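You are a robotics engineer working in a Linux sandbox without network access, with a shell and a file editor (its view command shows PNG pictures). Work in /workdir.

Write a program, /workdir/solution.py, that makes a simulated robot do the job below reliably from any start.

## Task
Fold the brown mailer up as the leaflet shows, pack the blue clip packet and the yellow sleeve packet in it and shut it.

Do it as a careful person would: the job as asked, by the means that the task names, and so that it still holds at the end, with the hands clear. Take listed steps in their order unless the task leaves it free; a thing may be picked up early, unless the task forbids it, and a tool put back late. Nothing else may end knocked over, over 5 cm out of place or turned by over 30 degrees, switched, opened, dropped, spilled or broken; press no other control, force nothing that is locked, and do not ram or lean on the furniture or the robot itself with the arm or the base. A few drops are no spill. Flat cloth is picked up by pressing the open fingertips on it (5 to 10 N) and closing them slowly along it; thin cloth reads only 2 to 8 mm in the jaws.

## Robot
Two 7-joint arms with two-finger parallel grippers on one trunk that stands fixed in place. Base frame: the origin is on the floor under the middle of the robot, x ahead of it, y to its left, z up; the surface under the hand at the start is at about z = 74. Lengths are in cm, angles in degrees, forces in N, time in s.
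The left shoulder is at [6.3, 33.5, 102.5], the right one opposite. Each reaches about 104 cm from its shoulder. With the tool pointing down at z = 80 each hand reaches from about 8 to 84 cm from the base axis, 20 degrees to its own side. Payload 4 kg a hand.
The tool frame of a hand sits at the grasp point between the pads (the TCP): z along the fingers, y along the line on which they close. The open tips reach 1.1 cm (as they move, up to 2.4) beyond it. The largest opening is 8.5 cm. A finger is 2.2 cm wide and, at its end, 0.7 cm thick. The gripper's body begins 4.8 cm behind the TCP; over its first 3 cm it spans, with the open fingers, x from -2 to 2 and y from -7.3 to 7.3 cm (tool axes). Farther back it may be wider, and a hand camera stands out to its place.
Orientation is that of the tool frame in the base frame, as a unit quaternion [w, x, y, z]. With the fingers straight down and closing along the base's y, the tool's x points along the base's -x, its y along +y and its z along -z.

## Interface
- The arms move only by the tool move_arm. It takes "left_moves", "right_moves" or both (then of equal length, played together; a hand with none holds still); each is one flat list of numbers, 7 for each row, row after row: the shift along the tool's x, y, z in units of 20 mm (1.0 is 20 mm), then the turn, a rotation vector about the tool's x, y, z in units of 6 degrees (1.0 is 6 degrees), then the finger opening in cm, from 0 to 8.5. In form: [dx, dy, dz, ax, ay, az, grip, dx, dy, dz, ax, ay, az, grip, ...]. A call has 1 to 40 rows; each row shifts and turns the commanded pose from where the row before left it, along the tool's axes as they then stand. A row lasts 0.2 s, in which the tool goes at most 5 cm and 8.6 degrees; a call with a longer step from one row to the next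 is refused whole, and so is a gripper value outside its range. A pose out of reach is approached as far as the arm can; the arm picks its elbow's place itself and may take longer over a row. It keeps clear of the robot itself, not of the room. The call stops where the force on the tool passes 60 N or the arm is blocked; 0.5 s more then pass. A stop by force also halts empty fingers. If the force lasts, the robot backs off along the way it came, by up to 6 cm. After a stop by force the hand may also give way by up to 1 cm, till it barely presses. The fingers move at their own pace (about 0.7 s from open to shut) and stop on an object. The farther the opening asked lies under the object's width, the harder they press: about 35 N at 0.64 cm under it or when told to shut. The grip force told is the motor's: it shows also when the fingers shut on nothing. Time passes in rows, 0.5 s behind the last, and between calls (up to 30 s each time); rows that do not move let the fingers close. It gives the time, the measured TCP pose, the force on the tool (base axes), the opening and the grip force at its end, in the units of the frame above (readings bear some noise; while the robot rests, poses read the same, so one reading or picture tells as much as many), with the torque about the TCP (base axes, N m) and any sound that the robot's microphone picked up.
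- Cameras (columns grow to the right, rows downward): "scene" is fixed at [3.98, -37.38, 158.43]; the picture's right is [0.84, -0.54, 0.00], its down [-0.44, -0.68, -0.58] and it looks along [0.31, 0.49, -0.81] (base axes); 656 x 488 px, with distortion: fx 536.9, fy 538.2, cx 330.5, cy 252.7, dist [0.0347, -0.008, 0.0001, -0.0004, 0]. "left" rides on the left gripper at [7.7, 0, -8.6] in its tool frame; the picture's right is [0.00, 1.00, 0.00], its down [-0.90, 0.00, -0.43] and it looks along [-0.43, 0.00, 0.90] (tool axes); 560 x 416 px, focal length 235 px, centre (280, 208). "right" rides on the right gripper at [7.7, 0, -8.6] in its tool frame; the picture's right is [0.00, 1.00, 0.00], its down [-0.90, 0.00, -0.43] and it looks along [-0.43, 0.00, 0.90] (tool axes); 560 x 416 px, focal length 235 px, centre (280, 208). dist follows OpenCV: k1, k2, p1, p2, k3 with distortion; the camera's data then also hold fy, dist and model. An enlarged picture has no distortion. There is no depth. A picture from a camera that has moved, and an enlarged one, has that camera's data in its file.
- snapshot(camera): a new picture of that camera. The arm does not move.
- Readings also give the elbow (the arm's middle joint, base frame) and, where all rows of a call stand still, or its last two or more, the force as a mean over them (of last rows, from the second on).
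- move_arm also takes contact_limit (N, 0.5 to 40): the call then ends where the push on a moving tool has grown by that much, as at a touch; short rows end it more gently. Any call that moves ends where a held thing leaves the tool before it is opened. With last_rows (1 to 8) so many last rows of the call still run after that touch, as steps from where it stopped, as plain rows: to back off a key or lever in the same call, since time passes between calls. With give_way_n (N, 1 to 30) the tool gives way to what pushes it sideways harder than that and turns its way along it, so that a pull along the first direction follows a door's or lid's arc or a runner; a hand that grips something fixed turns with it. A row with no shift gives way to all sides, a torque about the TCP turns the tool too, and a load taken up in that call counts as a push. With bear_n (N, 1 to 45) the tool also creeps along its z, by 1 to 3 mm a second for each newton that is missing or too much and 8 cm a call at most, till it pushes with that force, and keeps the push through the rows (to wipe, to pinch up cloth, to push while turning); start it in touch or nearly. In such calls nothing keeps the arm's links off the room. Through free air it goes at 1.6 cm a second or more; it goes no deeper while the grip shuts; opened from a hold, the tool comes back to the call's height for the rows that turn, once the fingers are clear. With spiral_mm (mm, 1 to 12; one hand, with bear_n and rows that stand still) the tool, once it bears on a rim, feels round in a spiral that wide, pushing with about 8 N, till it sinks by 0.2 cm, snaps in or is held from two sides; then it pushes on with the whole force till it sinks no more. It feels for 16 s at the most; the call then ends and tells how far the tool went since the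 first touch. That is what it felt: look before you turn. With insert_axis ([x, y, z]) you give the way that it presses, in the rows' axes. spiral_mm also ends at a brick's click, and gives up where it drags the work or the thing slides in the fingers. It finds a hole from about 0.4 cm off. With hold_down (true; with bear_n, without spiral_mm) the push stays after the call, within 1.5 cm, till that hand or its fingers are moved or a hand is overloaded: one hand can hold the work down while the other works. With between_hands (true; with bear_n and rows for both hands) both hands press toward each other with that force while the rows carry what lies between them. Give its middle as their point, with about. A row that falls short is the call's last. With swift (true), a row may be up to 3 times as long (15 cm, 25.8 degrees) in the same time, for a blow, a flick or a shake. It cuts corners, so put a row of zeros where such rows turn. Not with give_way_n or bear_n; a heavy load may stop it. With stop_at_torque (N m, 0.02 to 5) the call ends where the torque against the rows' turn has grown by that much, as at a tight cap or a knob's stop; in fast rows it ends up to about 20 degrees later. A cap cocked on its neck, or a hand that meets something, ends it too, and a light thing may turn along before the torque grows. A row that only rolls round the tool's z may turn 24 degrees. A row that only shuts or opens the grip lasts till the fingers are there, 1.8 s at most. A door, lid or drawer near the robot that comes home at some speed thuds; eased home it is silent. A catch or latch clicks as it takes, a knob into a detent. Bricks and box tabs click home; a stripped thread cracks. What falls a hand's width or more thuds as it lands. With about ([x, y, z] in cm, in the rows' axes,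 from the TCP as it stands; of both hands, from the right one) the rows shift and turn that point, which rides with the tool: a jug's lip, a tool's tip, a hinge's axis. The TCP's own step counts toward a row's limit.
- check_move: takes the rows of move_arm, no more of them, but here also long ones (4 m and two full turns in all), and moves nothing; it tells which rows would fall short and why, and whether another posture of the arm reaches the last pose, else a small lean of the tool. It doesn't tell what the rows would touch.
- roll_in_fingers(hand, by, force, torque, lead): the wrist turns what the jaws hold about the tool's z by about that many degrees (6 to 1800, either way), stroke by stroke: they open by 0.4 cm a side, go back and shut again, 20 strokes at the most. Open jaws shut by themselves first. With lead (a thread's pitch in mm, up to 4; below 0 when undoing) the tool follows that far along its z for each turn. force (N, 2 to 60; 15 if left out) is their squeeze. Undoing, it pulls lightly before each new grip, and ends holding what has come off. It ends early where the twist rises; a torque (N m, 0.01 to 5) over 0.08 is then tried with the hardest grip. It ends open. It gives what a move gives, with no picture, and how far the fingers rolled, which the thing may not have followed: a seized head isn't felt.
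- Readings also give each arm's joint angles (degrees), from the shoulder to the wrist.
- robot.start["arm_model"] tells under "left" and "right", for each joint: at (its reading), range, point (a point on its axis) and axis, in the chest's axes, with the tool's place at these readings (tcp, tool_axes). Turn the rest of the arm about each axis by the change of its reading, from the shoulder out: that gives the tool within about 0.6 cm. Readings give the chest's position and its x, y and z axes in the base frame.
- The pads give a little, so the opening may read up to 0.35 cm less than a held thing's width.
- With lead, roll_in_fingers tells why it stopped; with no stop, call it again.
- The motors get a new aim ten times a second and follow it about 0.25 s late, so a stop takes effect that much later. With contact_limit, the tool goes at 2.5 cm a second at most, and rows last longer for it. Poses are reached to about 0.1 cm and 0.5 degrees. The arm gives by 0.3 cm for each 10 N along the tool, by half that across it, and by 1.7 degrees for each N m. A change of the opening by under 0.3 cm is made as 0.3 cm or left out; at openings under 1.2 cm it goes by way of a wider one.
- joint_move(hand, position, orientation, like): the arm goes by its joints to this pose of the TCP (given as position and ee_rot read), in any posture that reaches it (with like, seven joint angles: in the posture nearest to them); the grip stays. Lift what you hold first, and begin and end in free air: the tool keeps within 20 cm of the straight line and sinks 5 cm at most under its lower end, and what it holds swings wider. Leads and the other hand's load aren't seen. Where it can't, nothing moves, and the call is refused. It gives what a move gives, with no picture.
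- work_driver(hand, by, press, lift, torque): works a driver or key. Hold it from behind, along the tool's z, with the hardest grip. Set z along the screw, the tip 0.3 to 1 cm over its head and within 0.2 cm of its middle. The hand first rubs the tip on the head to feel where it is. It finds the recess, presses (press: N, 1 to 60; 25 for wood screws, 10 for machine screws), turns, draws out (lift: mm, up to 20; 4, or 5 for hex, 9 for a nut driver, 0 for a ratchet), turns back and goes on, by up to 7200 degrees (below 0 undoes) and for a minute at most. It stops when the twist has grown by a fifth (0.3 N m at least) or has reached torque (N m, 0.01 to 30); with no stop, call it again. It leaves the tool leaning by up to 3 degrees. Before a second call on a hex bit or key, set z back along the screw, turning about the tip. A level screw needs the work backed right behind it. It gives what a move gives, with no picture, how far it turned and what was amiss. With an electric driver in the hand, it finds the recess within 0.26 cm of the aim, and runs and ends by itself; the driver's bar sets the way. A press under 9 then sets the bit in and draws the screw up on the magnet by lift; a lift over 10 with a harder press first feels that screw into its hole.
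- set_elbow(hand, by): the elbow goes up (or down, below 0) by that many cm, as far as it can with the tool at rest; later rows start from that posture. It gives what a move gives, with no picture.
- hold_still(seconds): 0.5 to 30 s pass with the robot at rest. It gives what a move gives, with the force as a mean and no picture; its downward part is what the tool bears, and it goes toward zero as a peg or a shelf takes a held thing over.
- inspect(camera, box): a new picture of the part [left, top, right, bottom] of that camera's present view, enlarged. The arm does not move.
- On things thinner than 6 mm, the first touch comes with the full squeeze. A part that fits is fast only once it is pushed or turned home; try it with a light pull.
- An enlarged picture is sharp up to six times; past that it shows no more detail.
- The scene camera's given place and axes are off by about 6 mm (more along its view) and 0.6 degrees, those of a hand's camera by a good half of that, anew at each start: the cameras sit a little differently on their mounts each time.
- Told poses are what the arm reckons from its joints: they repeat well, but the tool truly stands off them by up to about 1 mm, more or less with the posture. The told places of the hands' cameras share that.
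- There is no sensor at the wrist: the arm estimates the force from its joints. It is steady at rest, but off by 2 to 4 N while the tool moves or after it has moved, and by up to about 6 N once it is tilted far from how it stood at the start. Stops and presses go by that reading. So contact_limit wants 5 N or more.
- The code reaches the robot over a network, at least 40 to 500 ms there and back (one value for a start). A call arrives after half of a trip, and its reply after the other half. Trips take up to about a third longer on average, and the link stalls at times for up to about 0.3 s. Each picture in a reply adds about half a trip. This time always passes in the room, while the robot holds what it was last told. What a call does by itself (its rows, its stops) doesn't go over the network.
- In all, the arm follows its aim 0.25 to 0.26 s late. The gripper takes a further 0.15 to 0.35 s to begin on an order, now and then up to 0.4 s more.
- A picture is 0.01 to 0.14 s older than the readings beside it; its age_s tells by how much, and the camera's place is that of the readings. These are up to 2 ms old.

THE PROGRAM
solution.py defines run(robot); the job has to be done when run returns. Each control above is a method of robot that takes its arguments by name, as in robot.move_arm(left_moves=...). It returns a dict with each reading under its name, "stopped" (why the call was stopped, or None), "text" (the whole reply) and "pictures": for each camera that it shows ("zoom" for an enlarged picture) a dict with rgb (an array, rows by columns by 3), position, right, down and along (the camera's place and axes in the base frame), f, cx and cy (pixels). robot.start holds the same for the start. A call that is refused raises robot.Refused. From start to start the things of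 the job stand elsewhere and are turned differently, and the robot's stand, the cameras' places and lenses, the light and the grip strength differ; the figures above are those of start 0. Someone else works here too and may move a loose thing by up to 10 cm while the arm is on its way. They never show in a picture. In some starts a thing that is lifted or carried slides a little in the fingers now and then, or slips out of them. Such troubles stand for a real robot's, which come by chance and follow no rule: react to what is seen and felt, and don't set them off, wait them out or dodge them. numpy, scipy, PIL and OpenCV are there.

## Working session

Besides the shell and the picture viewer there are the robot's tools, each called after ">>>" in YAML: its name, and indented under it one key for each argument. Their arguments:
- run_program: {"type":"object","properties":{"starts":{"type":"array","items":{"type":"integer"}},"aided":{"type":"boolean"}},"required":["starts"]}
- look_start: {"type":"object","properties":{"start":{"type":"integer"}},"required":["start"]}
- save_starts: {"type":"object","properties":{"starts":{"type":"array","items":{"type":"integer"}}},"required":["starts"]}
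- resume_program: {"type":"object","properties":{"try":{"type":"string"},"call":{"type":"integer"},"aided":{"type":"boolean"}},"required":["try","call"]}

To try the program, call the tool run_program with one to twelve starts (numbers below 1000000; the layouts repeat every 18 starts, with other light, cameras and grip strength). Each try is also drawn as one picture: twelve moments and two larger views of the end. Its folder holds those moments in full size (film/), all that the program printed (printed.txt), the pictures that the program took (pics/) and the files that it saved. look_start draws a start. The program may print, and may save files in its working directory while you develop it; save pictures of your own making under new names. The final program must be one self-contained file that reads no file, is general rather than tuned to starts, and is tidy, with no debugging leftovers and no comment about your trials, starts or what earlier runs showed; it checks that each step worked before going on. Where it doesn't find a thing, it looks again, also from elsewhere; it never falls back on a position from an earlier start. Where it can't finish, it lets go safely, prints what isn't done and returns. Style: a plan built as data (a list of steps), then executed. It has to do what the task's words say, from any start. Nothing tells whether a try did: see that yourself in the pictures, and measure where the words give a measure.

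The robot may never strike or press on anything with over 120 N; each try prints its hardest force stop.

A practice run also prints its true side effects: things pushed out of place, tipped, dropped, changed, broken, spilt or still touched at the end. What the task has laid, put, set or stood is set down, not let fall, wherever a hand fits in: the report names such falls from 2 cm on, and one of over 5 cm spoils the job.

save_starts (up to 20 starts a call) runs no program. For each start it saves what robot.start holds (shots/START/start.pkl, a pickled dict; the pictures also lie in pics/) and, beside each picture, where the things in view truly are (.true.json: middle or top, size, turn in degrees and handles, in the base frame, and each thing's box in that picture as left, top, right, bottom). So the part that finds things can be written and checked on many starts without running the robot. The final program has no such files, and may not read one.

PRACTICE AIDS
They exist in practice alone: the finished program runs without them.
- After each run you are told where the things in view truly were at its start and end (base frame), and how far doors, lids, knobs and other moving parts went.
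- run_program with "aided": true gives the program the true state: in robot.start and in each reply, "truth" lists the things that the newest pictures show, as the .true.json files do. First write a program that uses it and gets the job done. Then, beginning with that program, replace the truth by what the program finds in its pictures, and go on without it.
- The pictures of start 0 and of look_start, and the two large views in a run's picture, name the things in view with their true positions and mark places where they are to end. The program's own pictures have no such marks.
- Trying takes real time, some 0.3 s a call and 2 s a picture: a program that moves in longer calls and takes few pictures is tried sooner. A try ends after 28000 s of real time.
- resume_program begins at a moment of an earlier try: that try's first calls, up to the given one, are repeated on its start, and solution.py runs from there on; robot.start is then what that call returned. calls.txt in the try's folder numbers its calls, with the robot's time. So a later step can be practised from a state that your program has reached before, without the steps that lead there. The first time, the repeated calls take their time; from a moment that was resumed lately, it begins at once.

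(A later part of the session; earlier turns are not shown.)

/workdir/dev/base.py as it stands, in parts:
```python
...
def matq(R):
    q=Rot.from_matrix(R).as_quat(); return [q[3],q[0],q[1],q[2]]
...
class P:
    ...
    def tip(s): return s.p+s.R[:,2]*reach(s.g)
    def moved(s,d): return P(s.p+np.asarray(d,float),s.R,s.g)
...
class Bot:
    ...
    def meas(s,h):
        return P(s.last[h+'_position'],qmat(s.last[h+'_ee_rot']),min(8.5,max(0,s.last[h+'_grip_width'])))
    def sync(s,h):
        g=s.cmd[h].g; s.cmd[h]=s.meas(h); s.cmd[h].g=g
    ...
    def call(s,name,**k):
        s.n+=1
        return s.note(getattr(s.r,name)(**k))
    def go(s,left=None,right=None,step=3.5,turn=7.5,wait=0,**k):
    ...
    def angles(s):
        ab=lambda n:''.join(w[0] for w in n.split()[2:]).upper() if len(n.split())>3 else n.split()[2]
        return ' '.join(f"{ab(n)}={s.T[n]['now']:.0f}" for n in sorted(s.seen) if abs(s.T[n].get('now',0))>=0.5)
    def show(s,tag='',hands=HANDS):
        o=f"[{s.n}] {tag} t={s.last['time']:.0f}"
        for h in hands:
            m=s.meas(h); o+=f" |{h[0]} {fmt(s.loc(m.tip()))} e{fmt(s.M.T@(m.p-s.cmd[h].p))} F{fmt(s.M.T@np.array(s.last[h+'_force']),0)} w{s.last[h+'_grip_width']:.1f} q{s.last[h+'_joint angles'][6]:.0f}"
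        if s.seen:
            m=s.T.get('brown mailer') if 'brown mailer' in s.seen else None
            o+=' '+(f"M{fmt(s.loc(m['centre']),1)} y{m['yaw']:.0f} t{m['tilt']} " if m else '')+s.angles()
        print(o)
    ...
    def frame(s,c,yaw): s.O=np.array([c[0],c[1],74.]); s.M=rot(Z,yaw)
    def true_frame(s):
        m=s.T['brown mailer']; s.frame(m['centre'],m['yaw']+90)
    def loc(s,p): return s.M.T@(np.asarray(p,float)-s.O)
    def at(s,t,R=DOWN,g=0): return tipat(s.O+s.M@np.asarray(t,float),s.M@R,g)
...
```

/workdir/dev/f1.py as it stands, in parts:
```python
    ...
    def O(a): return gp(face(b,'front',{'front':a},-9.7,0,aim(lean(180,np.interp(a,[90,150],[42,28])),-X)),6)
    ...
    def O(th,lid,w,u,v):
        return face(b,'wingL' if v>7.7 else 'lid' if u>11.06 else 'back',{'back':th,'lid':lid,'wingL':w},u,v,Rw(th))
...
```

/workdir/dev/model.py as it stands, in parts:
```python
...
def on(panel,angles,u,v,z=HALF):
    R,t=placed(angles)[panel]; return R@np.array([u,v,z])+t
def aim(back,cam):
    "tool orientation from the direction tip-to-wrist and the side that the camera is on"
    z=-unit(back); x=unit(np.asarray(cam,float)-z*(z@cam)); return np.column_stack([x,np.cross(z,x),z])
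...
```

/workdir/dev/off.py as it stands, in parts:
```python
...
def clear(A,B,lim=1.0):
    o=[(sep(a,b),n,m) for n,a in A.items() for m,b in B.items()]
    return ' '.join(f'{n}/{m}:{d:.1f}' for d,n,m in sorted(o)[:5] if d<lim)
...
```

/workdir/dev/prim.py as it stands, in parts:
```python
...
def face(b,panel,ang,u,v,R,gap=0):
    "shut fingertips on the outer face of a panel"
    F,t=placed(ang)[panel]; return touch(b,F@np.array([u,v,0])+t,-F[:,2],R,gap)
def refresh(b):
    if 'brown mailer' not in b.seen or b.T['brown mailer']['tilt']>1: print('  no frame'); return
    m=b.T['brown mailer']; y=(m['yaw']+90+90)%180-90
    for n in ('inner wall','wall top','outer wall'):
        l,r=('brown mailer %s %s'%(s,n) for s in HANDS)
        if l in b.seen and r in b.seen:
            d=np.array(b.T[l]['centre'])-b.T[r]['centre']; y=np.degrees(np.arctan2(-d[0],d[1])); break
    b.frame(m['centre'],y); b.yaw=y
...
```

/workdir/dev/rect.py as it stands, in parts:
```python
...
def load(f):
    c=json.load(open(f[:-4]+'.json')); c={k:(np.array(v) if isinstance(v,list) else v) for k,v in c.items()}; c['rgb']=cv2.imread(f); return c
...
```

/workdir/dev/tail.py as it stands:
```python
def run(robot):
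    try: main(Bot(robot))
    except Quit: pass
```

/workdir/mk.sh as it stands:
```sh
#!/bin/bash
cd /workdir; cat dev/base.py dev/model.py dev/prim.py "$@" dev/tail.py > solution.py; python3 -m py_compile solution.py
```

View /workdir/tmp/m.png

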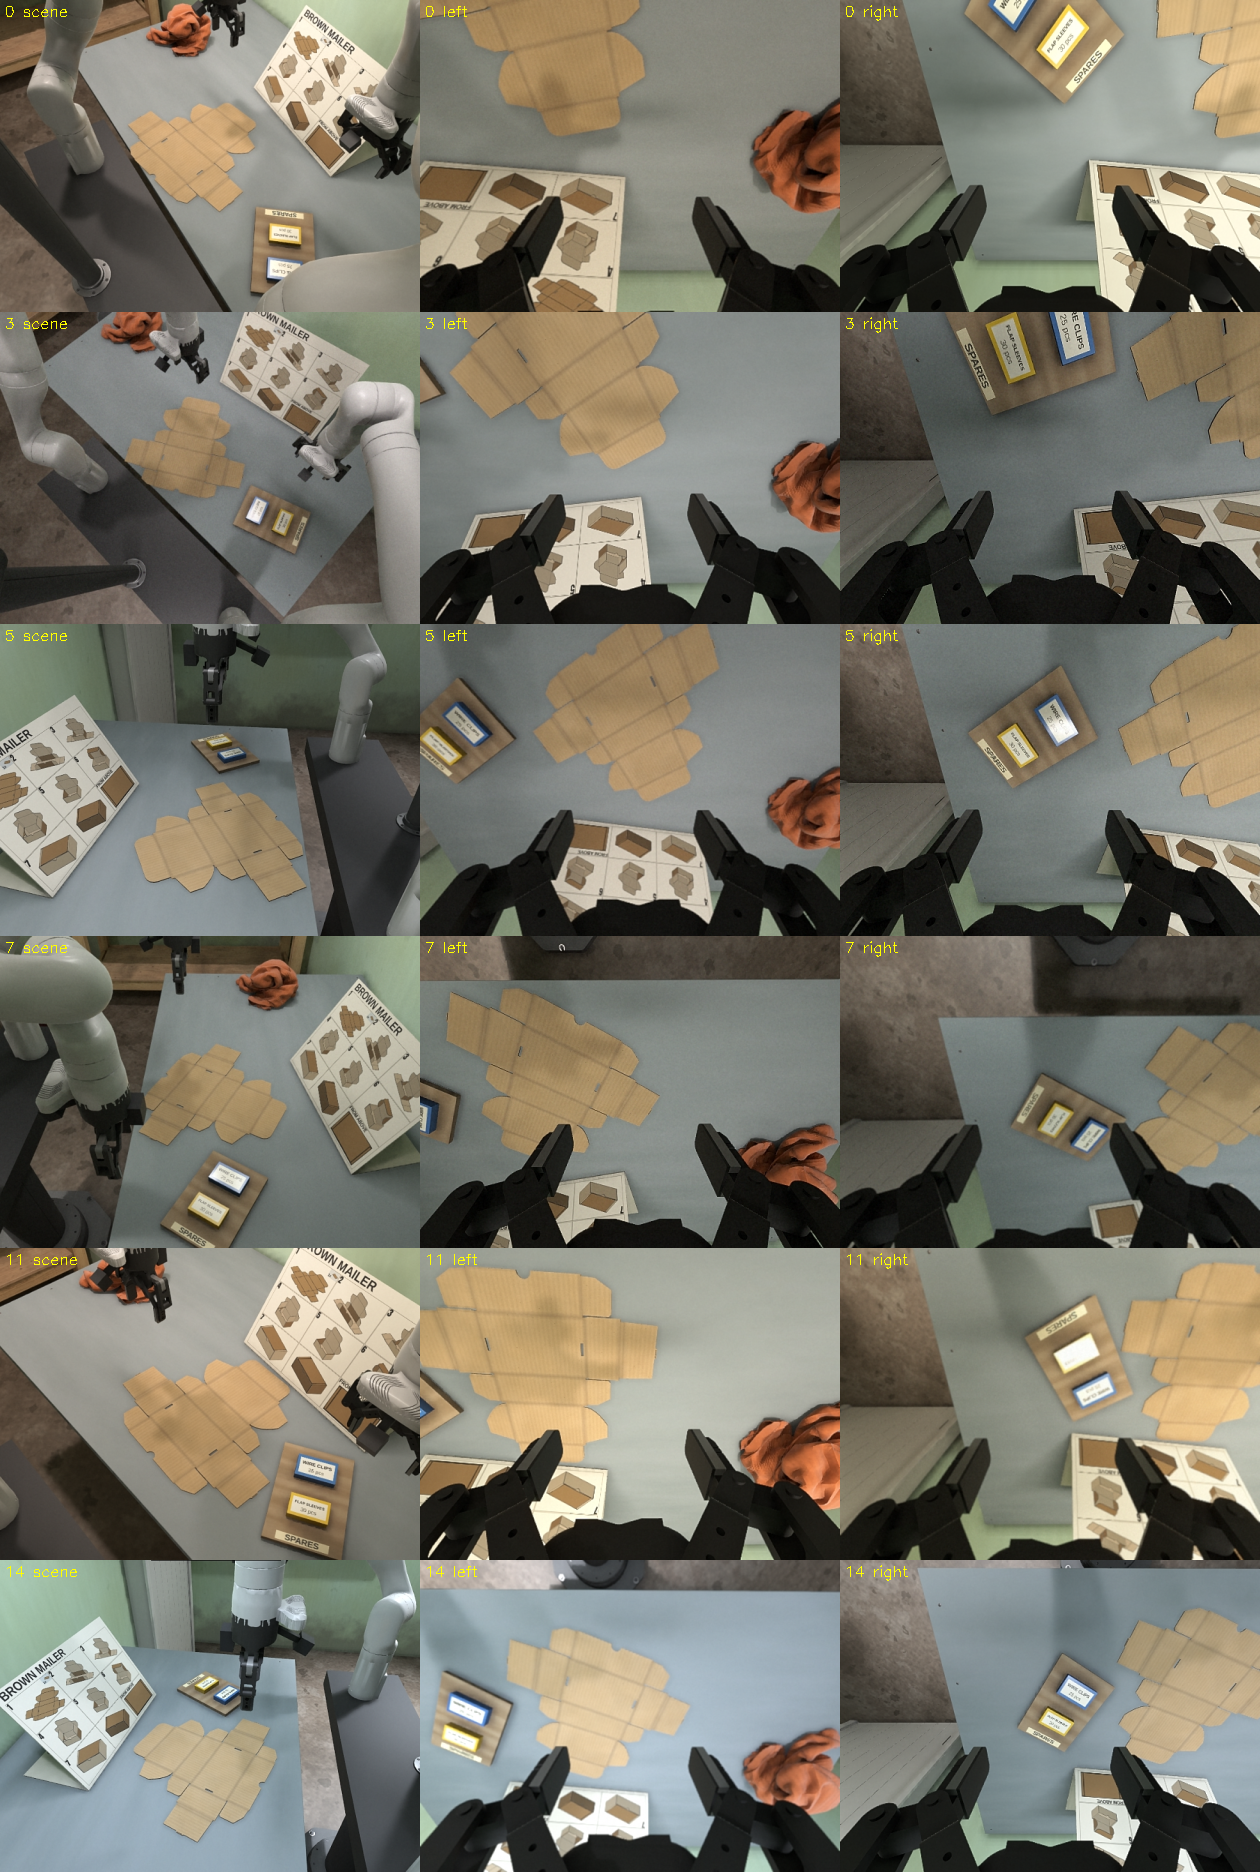

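```bash
cd /workdir; cat > dev/m.py <<'E'
def main(b):
    b.true_frame()
    b.call('joint_move',hand='left',position=list(b.at([10,8,22],aim(Z,X),8.5).p),orientation=matq(b.M@aim(Z,X)),like=[-25,25,-55,85,20,80,-30]); b.sync('left')
    b.call('snapshot',camera='left'); refresh(b); b.show('start')
    x,y,yaw=b.O[0],b.O[1],b.yaw
    R=aim(Z,X)
    p=lambda z: b.at([15,0,.28+z],R,8.5)
    b.go(left=[p(6),p(.2)]); b.go(left=b.cmd['left'],wait=2,bear_n=12); b.show('down')
    z=b.loc(b.meas('left').tip())[2]
    ps=[]
    for k in np.linspace(0,1,21)[1:]:
        b.frame([x+(31-x)*k,y+(20-y)*k],yaw+(10-yaw)*k); ps.append(p(z-.28))
    b.go(left=ps,bear_n=12,step=1.5); b.show('moved')
    b.go(left=b.cmd['left'].moved([0,0,20])); b.sync('left'); b.call('snapshot',camera='left'); b.show('up'); print(b.T['brown mailer'])
    print(b.r.start['arm_model']['left']['range'])
    print(b.r.check_move(right_moves=[10,-30,0,0,0,0,8.5,10,0,0,0,0,0,8.5]))
E
./mk.sh dev/f1.py dev/f2.py dev/m.py; python3 - <<'E'
import json,glob,numpy as np
for i in range(18):
    T={}
    for f in glob.glob(f'/workdir/shots/{i}/pics/*.true.json'):
        for t in json.load(open(f))['things']: T[t['name']]=t
    b=T['spares work board']; a=np.radians(b['yaw']); R=np.array([[np.cos(a),-np.sin(a)],[np.sin(a),np.cos(a)]])
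    print(i,T['brown mailer']['size'],b['size'],[( (R.T@(np.array(T[n]['centre'][:2])-b['centre'][:2])).round(1).tolist(),round(T[n]['yaw']-b['yaw']),T[n]['size']) for n in('blue clip packet','yellow sleeve packet') if n in T])
E
```

```text
0 [17.6, 10.3, 0.3] [15.0, 22.0, 1.4] [([-0.0, 5.5], 0, [8.2, 5.0, 1.7]), ([-0.0, -3.5], 0, [7.8, 4.6, 1.7])]
1 [17.6, 10.3, 0.3] [15.0, 22.0, 1.4] [([-0.0, 5.5], 0, [8.2, 5.0, 1.7]), ([-0.0, -3.5], 0, [7.8, 4.6, 1.7])]
2 [17.6, 10.3, 0.3] [15.0, 22.0, 1.4] [([0.1, 5.5], 0, [8.2, 5.0, 1.7]), ([0.1, -3.5], 0, [7.8, 4.6, 1.7])]
3 [17.6, 10.3, 0.3] [15.0, 22.0, 1.4] [([0.0, 5.6], 0, [8.2, 5.0, 1.7]), ([0.0, -3.5], 0, [7.8, 4.6, 1.7])]
4 [17.6, 10.3, 0.3] [15.0, 22.0, 1.4] [([0.1, 5.4], 0, [8.2, 5.0, 1.7]), ([-0.1, -3.5], 0, [7.8, 4.6, 1.7])]
5 [17.6, 10.3, 0.3] [15.0, 22.0, 1.4] [([-0.1, 5.5], 0, [8.2, 5.0, 1.7]), ([0.0, -3.6], 0, [7.8, 4.6, 1.7])]
6 [17.6, 10.3, 0.3] [15.0, 22.0, 1.4] [([-0.0, 5.5], 0, [8.2, 5.0, 1.7]), ([0.0, -3.5], 0, [7.8, 4.6, 1.7])]
7 [17.6, 10.3, 0.3] [15.0, 22.0, 1.4] [([-0.0, 5.4], 0, [8.2, 5.0, 1.7]), ([-0.1, -3.5], 0, [7.8, 4.6, 1.7])]
8 [17.6, 10.3, 0.3] [15.0, 22.0, 1.4] [([-0.0, 5.5], 0, [8.2, 5.0, 1.7]), ([-0.0, -3.5], 0, [7.8, 4.6, 1.7])]
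9 [17.6, 10.3, 0.3] [15.0, 22.0, 1.4] [([-0.0, 5.4], 0, [8.2, 5.0, 1.7]), ([-0.0, -3.5], 0, [7.8, 4.6, 1.7])]
10 [17.6, 10.3, 0.3] [15.0, 22.0, 1.4] [([0.0, 5.5], 0, [8.2, 5.0, 1.7]), ([0.0, -3.5], 0, [7.8, 4.6, 1.7])]
11 [17.6, 10.3, 0.3] [15.0, 22.0, 1.4] [([0.1, 5.5], 0, [8.2, 5.0, 1.7]), ([0.0, -3.4], 0, [7.8, 4.6, 1.7])]
12 [17.6, 10.3, 0.3] [15.0, 22.0, 1.4] [([-0.0, 5.4], 0, [8.2, 5.0, 1.7]), ([-0.0, -3.6], 0, [7.8, 4.6, 1.7])]
13 [17.6, 10.3, 0.3] [15.0, 22.0, 1.4] [([0.0, 5.5], 0, [8.2, 5.0, 1.7]), ([0.0, -3.6], 0, [7.8, 4.6, 1.7])]
14 [17.6, 10.3, 0.3] [15.0, 22.0, 1.4] [([0.1, 5.5], 0, [8.2, 5.0, 1.7]), ([0.0, -3.5], 0, [7.8, 4.6, 1.7])]
15 [17.6, 10.3, 0.3] [15.0, 22.0, 1.4] [([-0.0, 5.6], 0, [8.2, 5.0, 1.7]), ([-0.0, -3.4], 0, [7.8, 4.6, 1.7])]
16 [17.6, 10.3, 0.3] [15.0, 22.0, 1.4] [([-0.0, 5.5], 0, [8.2, 5.0, 1.7]), ([0.0, -3.5], 0, [7.8, 4.6, 1.7])]
17 [17.6, 10.3, 0.3] [15.0, 22.0, 1.4] [([0.1, 5.5], 0, [8.2, 5.0, 1.7]), ([0.0, -3.5], 0, [7.8, 4.6, 1.7])]
```

>>> run_program:
  starts: [17]
  aided: true

```text
start 17: the program ran to its end; ended at 20 s after 8 calls; force stops 0; side effects: none; picture: runs/053_start17/film.png
truly, at the start (base frame, cm): brown mailer middle [32.4, 18.3, 74.1], turned -119.0 degrees; blue clip packet middle [39.9, -20.6, 76.2], turned 78.0 degrees; brown mailer inside top [32.7, 18.1, 74.3], turned -119.0 degrees; yellow sleeve packet middle [48.7, -22.5, 76.2], turned 78.0 degrees; brown mailer left back ear middle [44.6, 23.8, 74.1], turned to 0.0 degrees (shut 90.0, open 0.0); brown mailer left lid wing middle [51.2, 19.0, 74.1], turned to 0.0 degrees (shut 90.0, open 0.0); brown mailer left wall top middle [39.8, 31.4, 74.1], turned to -0.0 degrees (shut 90.0, open 0.0); brown mailer left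 outer wall middle [38.2, 28.6, 74.1], turned to -0.0 degrees (shut 90.0, open 0.0); brown mailer left inner wall middle [41.3, 34.2, 74.1], turned to -0.0 degrees (shut 90.0, open 0.0); brown mailer back wall middle [39.5, 14.3, 74.1], turned to -0.0 degrees (shut 90.0, open 0.0); brown mailer lid middle [46.4, 10.4, 74.1], turned to -0.0 degrees (shut 90.0, open 0.0); spares work board middle [45.3, -21.8, 74.7], turned 78.0 degrees; brown mailer left front ear middle [30.7, 31.5, 74.1], turned to -0.0 degrees (shut 90.0, open 0.0); brown mailer tuck flap middle [53.0, 6.7, 74.1], turned to -0.0 degrees (shut 90.0, open 0.0); mailer leaflet middle [74.6, -2.6, 87.3], turned -93.0 degrees; brown mailer front wall middle [25.4, 22.2, 74.1], turned to 0.0 degrees (shut 90.0, open 0.0)
truly, at the end (base frame, cm): brown mailer middle [32.1, 22.1, 74.2], turned -99.0 degrees; blue clip packet middle [39.9, -20.6, 76.2], turned 78.0 degrees; brown mailer inside top [32.5, 22.1, 74.3], turned -99.0 degrees; yellow sleeve packet middle [48.7, -22.5, 76.2], turned 78.0 degrees; brown mailer lid middle [48.0, 19.7, 74.2], turned to 0.0 degrees (shut 90.0, open 0.0); brown mailer back wall middle [40.1, 20.9, 74.2], turned to -0.0 degrees (shut 90.0, open 0.0); brown mailer left lid wing middle [49.4, 29.4, 74.2], turned to 0.4 degrees (shut 90.0, open 0.0); brown mailer left back ear middle [41.6, 31.5, 74.2], turned to 0.5 degrees (shut 90.0, open 0.0); brown mailer tuck flap middle [55.4, 18.6, 74.2], turned to 0.4 degrees (shut 90.0, open 0.0); brown mailer right lid wing middle [46.5, 10.0, 74.2], turned to 0.3 degrees (shut 90.0, open 0.0); brown mailer right back ear middle [38.3, 10.3, 74.2], turned to 0.4 degrees (shut 90.0, open 0.0); brown mailer left outer wall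 middle [33.9, 33.8, 74.2], turned to 0.0 degrees (shut 90.0, open 0.0); brown mailer left wall top middle [34.3, 37.0, 74.2], turned to 0.1 degrees (shut 90.0, open 0.0); brown mailer right outer wall middle [30.3, 10.4, 74.2], turned to 0.0 degrees (shut 90.0, open 0.0); brown mailer left inner wall middle [34.8, 40.2, 74.2], turned to 0.0 degrees (shut 90.0, open 0.0); brown mailer front wall middle [24.1, 23.3, 74.2], turned to 0.0 degrees (shut 90.0, open 0.0)
truly, parts that move: brown mailer left back ear turns from 90 (shut) to 0 (open) degrees: 0 at the start, 0 to 0.5 on the way, 0.5 at the end; brown mailer left lid wing turns from 90 (shut) to 0 (open) degrees: 0 at the start, 0 to 0.4 on the way, 0.4 at the end; brown mailer left wall top turns from 90 (shut) to 0 (open) degrees: -0 at the start, -0 to 0.1 on the way, 0.1 at the end; brown mailer left outer wall turns from 90 (shut) to 0 (open) degrees: -0 at the start, -0 to -0 on the way, 0 at the end; brown mailer left inner wall turns from 90 (shut) to 0 (open) degrees: -0 at the start, -0 to -0 on the way, 0 at the end; brown mailer back wall turns from 90 (shut) to 0 (open) degrees: -0 at the start, -0 to -0 on the way, -0 at the end; brown mailer lid turns from 90 (shut) to 0 (open) degrees: -0 at the start, -0 to -0 on the way, 0 at the end; brown mailer left front ear turns from 90 (shut) to 0 (open) degrees: -0 at the start, -0 to -0 on the way, -0 at the end
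 [48.7, -22.5, 76.2], 'size': [7.8, 4.6, 1.7], 'yaw': 78.0, 'tilt': 0, 'foot_top_z': [75.4, 77.1]}, {'name': 'brown mailer lid', 'centre': [48.0, 19.7, 74.2], 'moves': 'turns', 'axis': [-0.15, -0.99, 0.0], 'pivot': [43.0, 20.5, 74.1], 'now': 0.0, 'shut_open': [90.0, 0.0]}, {'name': 'brown mailer back wall', 'centre': [40.1, 20.9, 74.2], 'moves': 'turns', 'axis': [-0.15, -0.99, 0.0], 'pivot': [37.2, 21.3, 74.2], 'now': -0.0, 'shut_open': [90.0, 0.0]}, {'name': 'brown mailer left lid wing', 'centre': [49.4, 29.4, 74.2], 'handles': [[50.8, 31.3, 74.2]], 'moves': 'turns', 'axis': [0.99, -0.15, 0.0], 'pivot': [48.9, 27.3, 74.2], 'now': 0.4, 'shut_open': [90.0, 0.0]}, {'name': 'brown mailer left back ear', 'centre': [41.6, 31.5, 74.2], 'handles': [[41.4, 33.3, 74.2]], 'moves': 'turns', 'axis': [0.99, -0.15, 0.0], 'pivot': [41.4, 29.3, 74.2], 'now': 0.5, 'shut_open': [90.0, 0.0]}, {'name': 'brown mailer tuck flap', 'centre': [55.4, 18.6, 74.2], 'handles': [[57.2, 18.3, 74.2]], 'moves': 'turns', 'axis': [-0.15, -0.99, 0.0], 'pivot': [52.9, 19.0, 74.2], 'now': 0.4, 'shut_open': [90.0, 0.0]}, {'name': 'brown mailer right lid wing', 'centre': [46.5, 10.0, 74.2], 'handles': [[47.2, 7.8, 74.2]], 'moves': 'turns', 'axis': [-0.99, 0.15, 0.0], 'pivot': [46.6, 12.1, 74.2], 'now': 0.3, 'shut_open': [90.0, 0.0]}, {'name': 'brown mailer right back ear', 'centre': [38.3, 10.3, 74.2], 'handles': [[37.7, 8.7, 74.2]], 'moves': 'turns', 'axis': [-0.99, 0.15, 0.0], 'pivot': [38.9, 12.5, 74.2], 'now': 0.4, 'shut_open': [90.0, 0.0]}, {'name': 'brown mailer left outer wall', 'centre': [33.9, 33.8, 74.2], 'moves': 'turns', 'axis': [0.99, -0.15, 0.0], 'pivot': [33.4, 30.8, 74.2], 'now': 0.0, 'shut_open': [90.0, 0.0]}, {'name': 'brown mailer left wall top', 'centre': [34.3, 37.0, 74.2], 'moves': 'turns',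 'axis': [0.99, -0.15, 0.0], 'pivot': [34.3, 36.7, 74.2], 'now': 0.1, 'shut_open': [90.0, 0.0]}, {'name': 'brown mailer right outer wall', 'centre': [30.3, 10.4, 74.2], 'moves': 'turns', 'axis': [-0.99, 0.15, 0.0], 'pivot': [30.8, 13.4, 74.2], 'now': 0.0, 'shut_open': [90.0, 0.0]}, {'name': 'brown mailer left inner wall', 'centre': [34.8, 40.2, 74.2], 'handles': [[35.1, 42.3, 74.2]], 'moves': 'turns', 'axis': [0.99, -0.15, 0.0], 'pivot': [34.4, 37.3, 74.2], 'now': 0.0, 'shut_open': [90.0, 0.0]}, {'name': 'brown mailer front wall', 'centre': [24.1, 23.3, 74.2], 'moves': 'turns', 'axis': [0.15, 0.99, 0.0], 'pivot': [27.0, 22.9, 74.2], 'now': 0.0, 'shut_open': [90.0, 0.0]}], 'pictures': {}}
```

```bash
cd /workdir; cut -c1-900 runs/053_start17/printed.txt; cat runs/053_start17/calls.txt | cut -c1-150
```

```text
[2] start t=9 |l (10.01,8.02,21.99) e(0.00,0.00,0.00) F(-3,-1,0) w8.5 q-14 |r (33.91,-21.49,28.73) e(0.00,0.00,0.00) F(-0,-0,0) w8.5 q143 M(0.0,0.0,0.1) y-119 t0 
[4] down t=13 |l (15.03,-0.07,0.25) e(0.00,0.00,0.00) F(-4,1,11) w8.6 q-40 |r (33.89,-21.50,28.74) e(-0.02,-0.01,0.01) F(0,0,0) w8.5 q143 M(0.0,0.0,0.2) y-119 t0 
[5] moved t=18 |l (15.10,-0.46,0.15) e(0.00,0.00,0.00) F(-1,-4,11) w8.6 q-58 |r (13.89,-39.97,28.73) e(-0.02,-0.01,0.00) F(0,0,0) w8.5 q143 M(1.4,1.9,0.1) y-99 t0 LBE=0
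[7] up t=19 |l (14.99,-0.28,19.55) e(0.00,0.00,0.00) F(-1,2,1) w8.5 q-44 |r (13.90,-39.96,28.73) e(-0.01,0.00,0.00) F(0,0,1) w8.5 q143 M(1.4,1.9,0.2) y-99 t0 LBE=0
{'name': 'brown mailer', 'centre': [32.1, 22.1, 74.2], 'size': [17.6, 10.3, 0.3], 'yaw': -99.0, 'tilt': 0, 'foot_top_z': [74.0, 74.3]}
[[-175.0, 175.0], [-126.0, 126.0], [-175.0, 175.0], [2.0, 145.0], [-175.0, 175.0], [-117.0, 117.0], [-175.0, 175.0]]
{'stopped': None, 'text': 'right hand would fall short: row 1, 2 (row 1: joint 6, 7 at its end (1 is at the shoulder); short by 8.3 cm and 0.0 degrees; another posture of the arm reaches the last pose)', 'right hand would fall short': 'row 1, 2 (row 1: joint 6, 7 at its end (1 is at the shoulder); short by 8.3 cm and 0.0 degrees; another posture of the arm reaches the last pose)', 'truth': [{'name': 'brown mailer', 'centre': [32.1, 22.1, 74.2], 'size': [17.6, 10.3, 0.3], 'yaw': -99.0, 'tilt': 0, 'foot_top_z': [74.0, 74.3]}, {'name': 'blue clip packet', 'centre': [39.9, -20.6, 76.2], 'size': [8.2, 5.0, 1.7], 'yaw': 78.0, 'tilt': 0, 'foot_top_z': [75.4, 77.1]}, {'name': 'brown mailer inside', 'top': [32.5, 22.1, 74.3], 'size': [13.2, 7.6], 'yaw': -99.0}, {'name': 'yellow sleeve packet', 'centre': [48.7, -22.5, 76.2], 'size': [7.8, 4.6, 1.7], 'yaw': 78.0, 'tilt': 0, 'foot_top_z': [75.4, 77.
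1 9.2 s joint_move
2 9.4 s snapshot
3 11.8 s move_arm
4 13.0 s move_arm
5 17.6 s move_arm
6 19.4 s move_arm
7 19.5 s snapshot
8 19.6 s check_move
```

```bash
mkdir -p /workdir/src && cd /workdir
cat > src/1_geometry.py <<'E'
"""Folds a flat mailer blank into a box, packs the two packets in it and shuts it.

Lengths are in cm, angles in degrees, forces in N. Work on the mailer is laid out in its own frame:
the origin is on the table under the middle of its base, u points to the lid, v to the left, z up.
"""
import re
from collections import namedtuple
from functools import partial

import cv2
import numpy as np
from scipy.spatial.transform import Rotation

X, Y, Z = np.eye(3)
TABLE = 74.0
SIDES = {'left': 1, 'right': -1}


class Mishap(Exception):
    """A step cannot go on as it was planned."""


# ---------------------------------------------------------------------------------------------------
# Geometry

def cos(angle):
    return np.cos(np.radians(angle))


def sin(angle):
    return np.sin(np.radians(angle))


def unit(vector):
    return np.asarray(vector, float) / np.linalg.norm(vector)


def wrapped(angle, period=360):
    return (angle + period / 2) % period - period / 2


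def rot(axis, angle):
    """The matrix of a turn about a unit axis."""
    x, y, z = axis
    cross = np.array([[0, -z, y], [z, 0, -x], [-y, x, 0]])
    return np.eye(3) + sin(angle) * cross + (1 - cos(angle)) * cross @ cross


def turn_between(first, second):
    """The rotation vector that takes one set of axes to another, in the axes of the first."""
    return np.degrees(Rotation.from_matrix(first.T @ second).as_rotvec())


def blend(first, second, share):
    return first @ Rotation.from_rotvec(np.radians(turn_between(first, second)) * share).as_matrix()


def lean(azimuth, tilt):
    """The direction that leans from the vertical toward an azimuth."""
    return np.array([sin(tilt) * cos(azimuth), sin(tilt) * sin(azimuth), cos(tilt)])


def slope(angle):
    """The direction that rises from u, seen from the mailer's right side."""
    return np.array([cos(angle), 0, sin(angle)])


def aim(to_wrist, to_camera):
    """Tool axes, from the direction of the wrist and the side that the camera is on."""
    z = -unit(to_wrist)
    x = unit(to_camera - z * (z @ to_camera))
    return np.column_stack([x, np.cross(z, x), z])


def overhang(grip):
    """How far the fingertips stand beyond the TCP at an opening."""
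    return np.sqrt(5.75 ** 2 - (grip / 2 - 0.57) ** 2) - 3.32


class Pose:
    """The point midway between the fingertips, the tool's axes and the opening."""

    def __init__(self, tip, axes, grip=0.0):
        self.tip, self.axes, self.grip = np.array(tip, float), axes, float(grip)

    @property
    def tcp(self):
        return self.tip - self.axes[:, 2] * overhang(self.grip)

    @property
    def wrist(self):
        return self.tcp - self.axes[:, 2] * 31

    def moved(self, u, v, z):
        return Pose(self.tip + [u, v, z], self.axes, self.grip)

    def raised(self, height):
        return self.moved(0, 0, height)

    def backed(self, distance):
        return self.moved(*(-distance * self.axes[:, 2]))

    def opened(self, grip):
        return Pose(self.tip, self.axes, grip)

    def toward(self, other, share):
        return Pose(self.tip + (other.tip - self.tip) * share, blend(self.axes, other.axes, share),
                    self.grip + (other.grip - self.grip) * share)


class Frame:
    """A place and heading on a level surface."""

    def __init__(self, x=0.0, y=0.0, yaw=0.0, z=TABLE):
        self.x, self.y, self.yaw, self.z = x, y, yaw, z

    @property
    def origin(self):
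        return np.array([self.x, self.y, self.z])

    @property
    def axes(self):
        return rot(Z, self.yaw)

    def to_base(self, points):
        return np.asarray(points) @ self.axes.T + self.origin

    def from_base(self, points):
        return (points - self.origin) @ self.axes

    def pose_to_base(self, pose):
        return Pose(self.to_base(pose.tip), self.axes @ pose.axes, pose.grip)

    def pose_from_base(self, pose):
        return Pose(self.from_base(pose.tip), self.axes.T @ pose.axes, pose.grip)

    def toward(self, other, share):
        return Frame(self.x + (other.x - self.x) * share, self.y + (other.y - self.y) * share,
                     self.yaw + (other.yaw - self.yaw) * share, self.z)

    def copy(self):
        return Frame(self.x, self.y, self.yaw, self.z)

    def distance(self, other):
        return np.hypot(self.x - other.x, self.y - other.y)


BASE = Frame(z=0.0)
E
cat > src/2_card.py <<'E'


# ---------------------------------------------------------------------------------------------------
# The things of the job

CARD = 0.28
Panel = namedtuple('Panel', 'parent hinge axis outline')
Box = namedtuple('Box', 'length width height')
PACKETS = {'blue': Box(8.2, 5.0, 1.7), 'yellow': Box(7.8, 4.6, 1.7)}
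BOARD = Box(15.0, 22.0, 1.4)


def blank_panels():
    """The panels of the flat blank, each after the one that it hangs on."""
    def across(half):
        return half + [(u, -v) for u, v in half[::-1]]

    def along(half):
        return half + [(-u, v) for u, v in half[::-1]]

    notch = [(-11.05 + 1.05 * cos(a), 1.05 * sin(a)) for a in (90, 60, 30, 5)]
    corner = [(23.95 + 2.3 * sin(a), 4.9 + 2.3 * cos(a)) for a in (0, 22, 45, 68, 90)]
    ear = [(5.46, 8.48), (5.46, 12.85), (5.85, 13.22), (9.2, 13.22), (10.65, 10.75), (10.85, 8.48)]
    wing = [(11.4, 7.7), (11.55, 8.6), (12, 9.6), (12.85, 10.6), (14, 11.6), (15.5, 12.62),
            (18.65, 12.62), (20.35, 7.7)]
    panels = {
        'base': Panel(None, None, None, across([(-5.16, 8.83), (5.16, 8.83)])),
        'front': Panel('base', (-5.16, 0), Y, across([(-5.16, 8.5), (-11.05, 8.5)] + notch)),
        'back': Panel('base', (5.16, 0), -Y, across([(5.16, 8.5), (11.06, 8.5)])),
        'lid': Panel('back', (11.06, 0), -Y, across([(11.06, 7.7), (21.02, 7.7)])),
        'flap': Panel('lid', (21.02, 0), -Y, across([(21.02, 7.2)] + corner)),
    }
    for side, sign in SIDES.items():
        for name, parent, outline in (
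                ('front ear', 'front', [(-u, v) for u, v in ear]),
                ('back ear', 'back', ear),
                ('wing', 'lid', wing),
                ('outer', 'base', along([(5.28, 8.83), (5.28, 14.74)])),
                ('top', f'{side} outer', along([(4.87, 14.74), (4.87, 15.41)])),
                ('inner', f'{side} top', along([(4.85, 15.41), (4.58, 21.12), (0.95, 21.12), (0.8, 21.42)]))):
            panels[f'{side} {name}'] = Panel(parent, (0, sign * outline[0][1]), sign * X,
                                             [(u, sign * v) for u, v in outline])
    return panels


PANELS = blank_panels()
CREASES = [name for name in PANELS if name != 'base']


def folded(angles):
    """Each panel's turn and shift from the flat blank, for the given angles of the creases."""
    places = {'base': (np.eye(3), np.zeros(3))}
    for name in CREASES:
        panel = PANELS[name]
        axes, shift = places[panel.parent]
        hinge = np.array([*panel.hinge, CARD / 2])
        fold = rot(panel.axis, angles.get(name, 0))
        places[name] = (axes @ fold, axes @ (hinge - fold @ hinge) + shift)
    return places


def outside(panel, angles, u, v):
    """Where a point of the blank's underside has gone, and the normal there."""
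    axes, shift = folded(angles)[panel]
    return axes @ [u, v, 0] + shift, -axes[:, 2]


class Mailer(Frame):
    """Where the mailer lies and how far each crease is folded."""

    def __init__(self):
        super().__init__()
        self.angles = dict.fromkeys(CREASES, 0.0)

    def put_at(self, frame):
        self.x, self.y, self.yaw = frame.x, frame.y, frame.yaw

    @property
    def lid_hinge(self):
        return np.array([5.16, 0, CARD / 2]) + 5.9 * slope(self.angles['back'])

    @property
    def lid_slope(self):
        return self.angles['back'] + self.angles['lid']
E
cat > src/3_hands.py <<'E'


# ---------------------------------------------------------------------------------------------------
# The hands

OPEN = 8.5
FINGER_WIDTH, FINGER_END = 2.2, 0.7
CAMERA_PLACE = np.array([7.7, 0, -8.6])
SHOULDERS = {side: np.array([6.3, 33.5 * sign, 102.5]) for side, sign in SIDES.items()}
ELBOW_OUT = {'left': [-25, 25, -55, 85, 20, 80, -30], 'right': [-10, 30, -46, 80, 22, 78, 142]}


class Slip(Mishap):
    """What was held has left the fingers."""


class Link:
    """Calls the robot and keeps its latest readings."""

    def __init__(self, robot):
        self.robot = robot
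        self.readings = dict(robot.start)

    def call(self, control, **arguments):
        try:
            reply = getattr(self.robot, control)(**arguments)
        except self.robot.Refused as refusal:
            raise Mishap(f'{control} was refused: {refusal}') from refusal
        self.readings.update(reply)
        return reply


class Hand:
    """One arm. Poses are given in the mailer's frame unless another frame is named."""

    def __init__(self, link, name, mailer):
        self.link, self.name, self.sign, self.mailer = link, name, SIDES[name], mailer
        self.target = self.measured()

    def reading(self, what):
        return self.link.readings[f'{self.name}_{what}']

    def measured(self):
        w, x, y, z = self.reading('ee_rot')
        axes = Rotation.from_quat([x, y, z, w]).as_matrix()
        grip = np.clip(self.reading('grip_width'), 0, OPEN)
        return Pose(self.reading('position') + axes[:, 2] * overhang(grip), axes, grip)

    def settle(self):
        """Takes the measured pose as the one that the next rows start from."""
        now, grip = self.measured(), self.target.grip
        self.target = Pose(now.tcp + now.axes[:, 2] * overhang(grip), now.axes, grip)

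    @property
    def pose(self):
        return self.mailer.pose_from_base(self.target)

    def go(self, *poses, frame=None, step=3.5, turn=7.5, wait=0, carrying=False, **options):
        """Moves through poses in rows of at most `step` and `turn`. Tells whether it met a contact limit."""
        path = self._path([(frame or self.mailer).pose_to_base(pose) for pose in poses], step, turn)
        path += path[-1:] * wait
        while path:
            reply = self.link.call('move_arm', **{f'{self.name}_moves': self._rows(path[:40])}, **options)
            why = reply['stopped']
            if why and 'left the tool' in why:
                row = int(re.search(r'row (\d+)', why).group(1))
                self.target = path[row - 1]
                self.settle()
                if carrying:
                    raise Slip(f'the {self.name} hand lost what it held')
                path = self._path(path[row - 1:], step, turn)
                continue
            self.target, path = path[:40][-1], path[40:]
            short = np.linalg.norm(self.measured().tcp - self.target.tcp) > 2.5
            if why or short or 'bear_n' in options:
                self.settle()
            if why and 'contact_limit' in options:
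                return True
            if why or short and 'bear_n' not in options:
                raise Mishap(f'the {self.name} hand stopped: {why or "it fell short"}')
        return False

    def _path(self, poses, step, turn):
        path, last = [], self.target
        for pose in poses:
            need = max(np.linalg.norm(pose.tcp - last.tcp) / step, np.linalg.norm(pose.tip - last.tip) / step,
                       np.linalg.norm(turn_between(last.axes, pose.axes)) / turn,
                       abs(pose.grip - last.grip) / 2.2)
            count = max(1, int(np.ceil(need - 1e-6)))
            path += [last.toward(pose, (i + 1) / count) for i in range(count)]
            last = pose
        return path

    def _rows(self, path):
        rows, last = [], self.target
        for pose in path:
            rows += [*last.axes.T @ (pose.tcp - last.tcp) / 2, *turn_between(last.axes, pose.axes) / 6,
                     np.clip(pose.grip, 0, OPEN)]
            last = pose
        return [float(number) for number in rows]

    def press(self, direction, force, rows, **options):
        self.go(self.pose, wait=rows, bear_n=force, insert_axis=list(self.pose.axes.T @ direction), **options)

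    def swing_to(self, pose):
        """Goes to a pose of the base frame by the joints, with the elbow out to its own side."""
        x, y, z, w = Rotation.from_matrix(pose.axes).as_quat()
        self.link.call('joint_move', hand=self.name, position=list(pose.tcp), orientation=[w, x, y, z],
                       like=ELBOW_OUT[self.name])
        self.target = self.measured()


def placing(point, at, axes, grip=0.0):
    """The pose that has a point of the tool (counted from the fingertips) at a place."""
    return Pose(at - axes @ point, axes, grip)


def touching(point, normal, axes, grip=0.0, finger=0):
    """The pose that has the shut fingertips, or the tip of one finger (+1 or -1), on a face."""
    span = finger * (grip / 2 + np.array([0, FINGER_END])) if finger else (-FINGER_END, FINGER_END)
    corners = np.array([(x * FINGER_WIDTH / 2, y, 0) for x in (-1, 1) for y in span])
    middle = corners.mean(0)
    clearance = (-(corners - middle) @ axes.T @ normal).max()
    return placing(middle, point + normal * clearance, axes, grip)


def viewpoint(eye, target, to_camera):
    """The pose whose camera, at `eye`, has the target in the part of its view that the fingers leave clear."""
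    axes = aim(np.subtract(eye, target), to_camera) @ rot(Y, 10)
    return Pose(eye + axes @ (overhang(OPEN) * Z - CAMERA_PLACE), axes, OPEN)


def strain(side, wrist):
    """How far places of a wrist lie outside the room in which its arm works well."""
    reach = np.linalg.norm(wrist - SHOULDERS[side], axis=-1)
    other = SHOULDERS['left' if side == 'right' else 'right']
    apart = np.linalg.norm((wrist - other)[..., :2], axis=-1)
    return sum(np.maximum(0, excess) for excess in (30 - reach, reach - 67, 21 - apart, 5 - wrist[..., 0]))
E
grep -rh "left the tool" runs/*/printed.txt runs/*/calls.txt | head -3; grep -h "stopped\|STOP" runs/0[2-5]*/printed.txt | cut -c1-150 | sed 's/[0-9]\+/N/g' | sort | uniq -c | sort -rn | head; tail -32 runs/052_start10/printed.txt | cut -c1-170
```

```text
  STOP 10 stopped in row 3 (left hand): the held thing left the tool; the commanded pose is now the 
  STOP 30 stopped in row 3 (right hand): the held thing left the tool; the commanded pose is now the
  STOP 34 stopped in row 2 (right hand): the held thing left the tool; the commanded pose is now the
      7   STOP N stopped in row N (right hand): the held thing left the tool; the commanded pose is now the
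      5   STOP N stopped in row N (left hand): the force on the tool passed its limit at N N (the readings
      1 {'stopped': None, 'text': 'right hand would fall short: row N, N (row N: joint N, N at its end (N is at the shoulder); short by N.N cm and N.N degrees
      1   STOP N stopped in row N (right hand): the force on the tool passed its limit at N N (the reading
      1   STOP N stopped in row N (left hand): the held thing left the tool; the commanded pose is now the 
[2] behind t=438 |r (14.13,-0.56,18.52) e(0.00,0.00,0.00) F(-1,1,2) w4.7 q50 M(0.0,0.0,0.2) y-85 t0 BW=90 FW=90 LBE=91 LIW=85 LLW=102 LOW=90 LWT=94 lid=-33 RIW=87 RLW=102
  0 (11.53,-0.45,18.19) e(-0.04,0.05,0.01) F(1,0,2) w4.7 BW=90 FW=90 LLW=102 lid=-24 RLW=102 TF=53
  1 (7.02,-0.45,18.41) e(-0.04,0.06,-0.07) F(2,-0,2) w4.7 BW=91 FW=90 LLW=102 lid=-5 RLW=102 TF=55
  2 (2.91,-0.45,17.24) e(-0.04,0.05,-0.05) F(2,2,2) w4.7 BW=91 FW=90 LLW=102 lid=14 RLW=102 TF=59
  3 (-0.48,-0.39,14.69) e(-0.08,0.12,-0.02) F(1,1,2) w4.7 BW=91 FW=90 LLW=102 lid=34 RLW=102 TF=63
  4 (-2.08,-0.39,12.06) e(-0.13,0.10,-0.05) F(0,1,4) w4.8 BW=91 FW=90 LLW=102 lid=48 RLW=102 TF=71
  5 (-2.37,-0.39,10.52) e(-0.20,0.10,-0.03) F(-2,1,4) w4.2 BW=90 FW=90 LLW=102 lid=55 RLW=102 TF=87
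  6 (-2.04,-0.37,9.84) e(-0.33,0.13,-0.05) F(-5,0,5) w4.0 BW=89 FW=90 LLW=102 lid=59 RLW=102 TF=102
  7 (-2.21,-0.41,8.81) e(-0.18,0.09,-0.02) F(-3,1,4) w4.3 BW=89 FW=90 LLW=102 lid=66 RLW=102 TF=103
  8 (-2.34,-0.43,7.70) e(-0.18,0.07,-0.01) F(-3,1,4) w4.7 BW=89 FW=90 LLW=102 lid=73 RLW=102 TF=101
  9 (-2.99,-0.43,7.43) e(-0.04,0.06,-0.15) F(0,0,2) w6.0 BW=90 FW=89 LLW=102 lid=72 RLW=102 TF=102
  10 (-4.64,-0.41,7.56) e(0.04,0.09,-0.03) F(1,-1,3) w8.1 FW=89 LLW=102 lid=72 RLW=102 TF=102
  11 (-5.55,-0.40,7.11) e(-0.06,0.10,-0.03) F(-1,-1,4) w8.5 FW=89 LLW=102 lid=80 RLW=102 TF=98
  12 (-5.61,-0.44,6.22) e(-0.04,0.06,0.13) F(-1,-1,5) w8.6 FW=89 LLW=102 lid=92 RLW=102 TF=88
[17] shut t=470 |r (-5.61,-0.44,6.21) e(-0.04,0.06,0.12) F(-1,-1,5) w8.6 q31 M(0.1,-0.0,0.1) y-85 t0 FW=89 LBE=91 LFE=90 LIW=85 LLW=102 LOW=90 LWT=94 lid=92 RFE=89 RLW=10
  0 (-5.59,-0.41,6.44) e(-0.02,0.09,-0.15) F(-1,-1,1) w8.5 FW=89 LLW=102 lid=92 RLW=102 TF=88
  1 (-5.61,-0.41,6.97) e(-0.04,0.09,-0.12) F(-1,-1,-0) w8.5 FW=89 LLW=102 lid=92 RLW=102 TF=88
  2 (-5.62,-0.38,8.97) e(-0.05,0.12,-0.12) F(-1,-0,-2) w8.5 FW=89 LLW=102 lid=92 RLW=102 TF=88
  3 (-5.54,-0.40,14.03) e(0.03,0.10,-0.06) F(-1,1,-1) w8.5 BW=91 FW=89 LLW=102 lid=92 RLW=102 TF=88
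[26] look t=483 M(0.1,-0.0,0.1) y-85 t0 FW=89 LFE=90 LIW=85 LLW=102 LOW=90 LWT=94 lid=92 RFE=89 RIW=87 RLW=102 ROW=90 RWT=92
[27]  t=504 |l (-3.00,12.09,23.89) e(0.05,0.08,-0.08) F(0,-1,-0) w8.4 q-4 |r (-2.10,-17.84,15.85) e(0.06,0.14,-0.15) F(-0,0,1) w8.5 q119 M(0.0,0.0,0.1) y-85 t0 FW=89 LFE=
```

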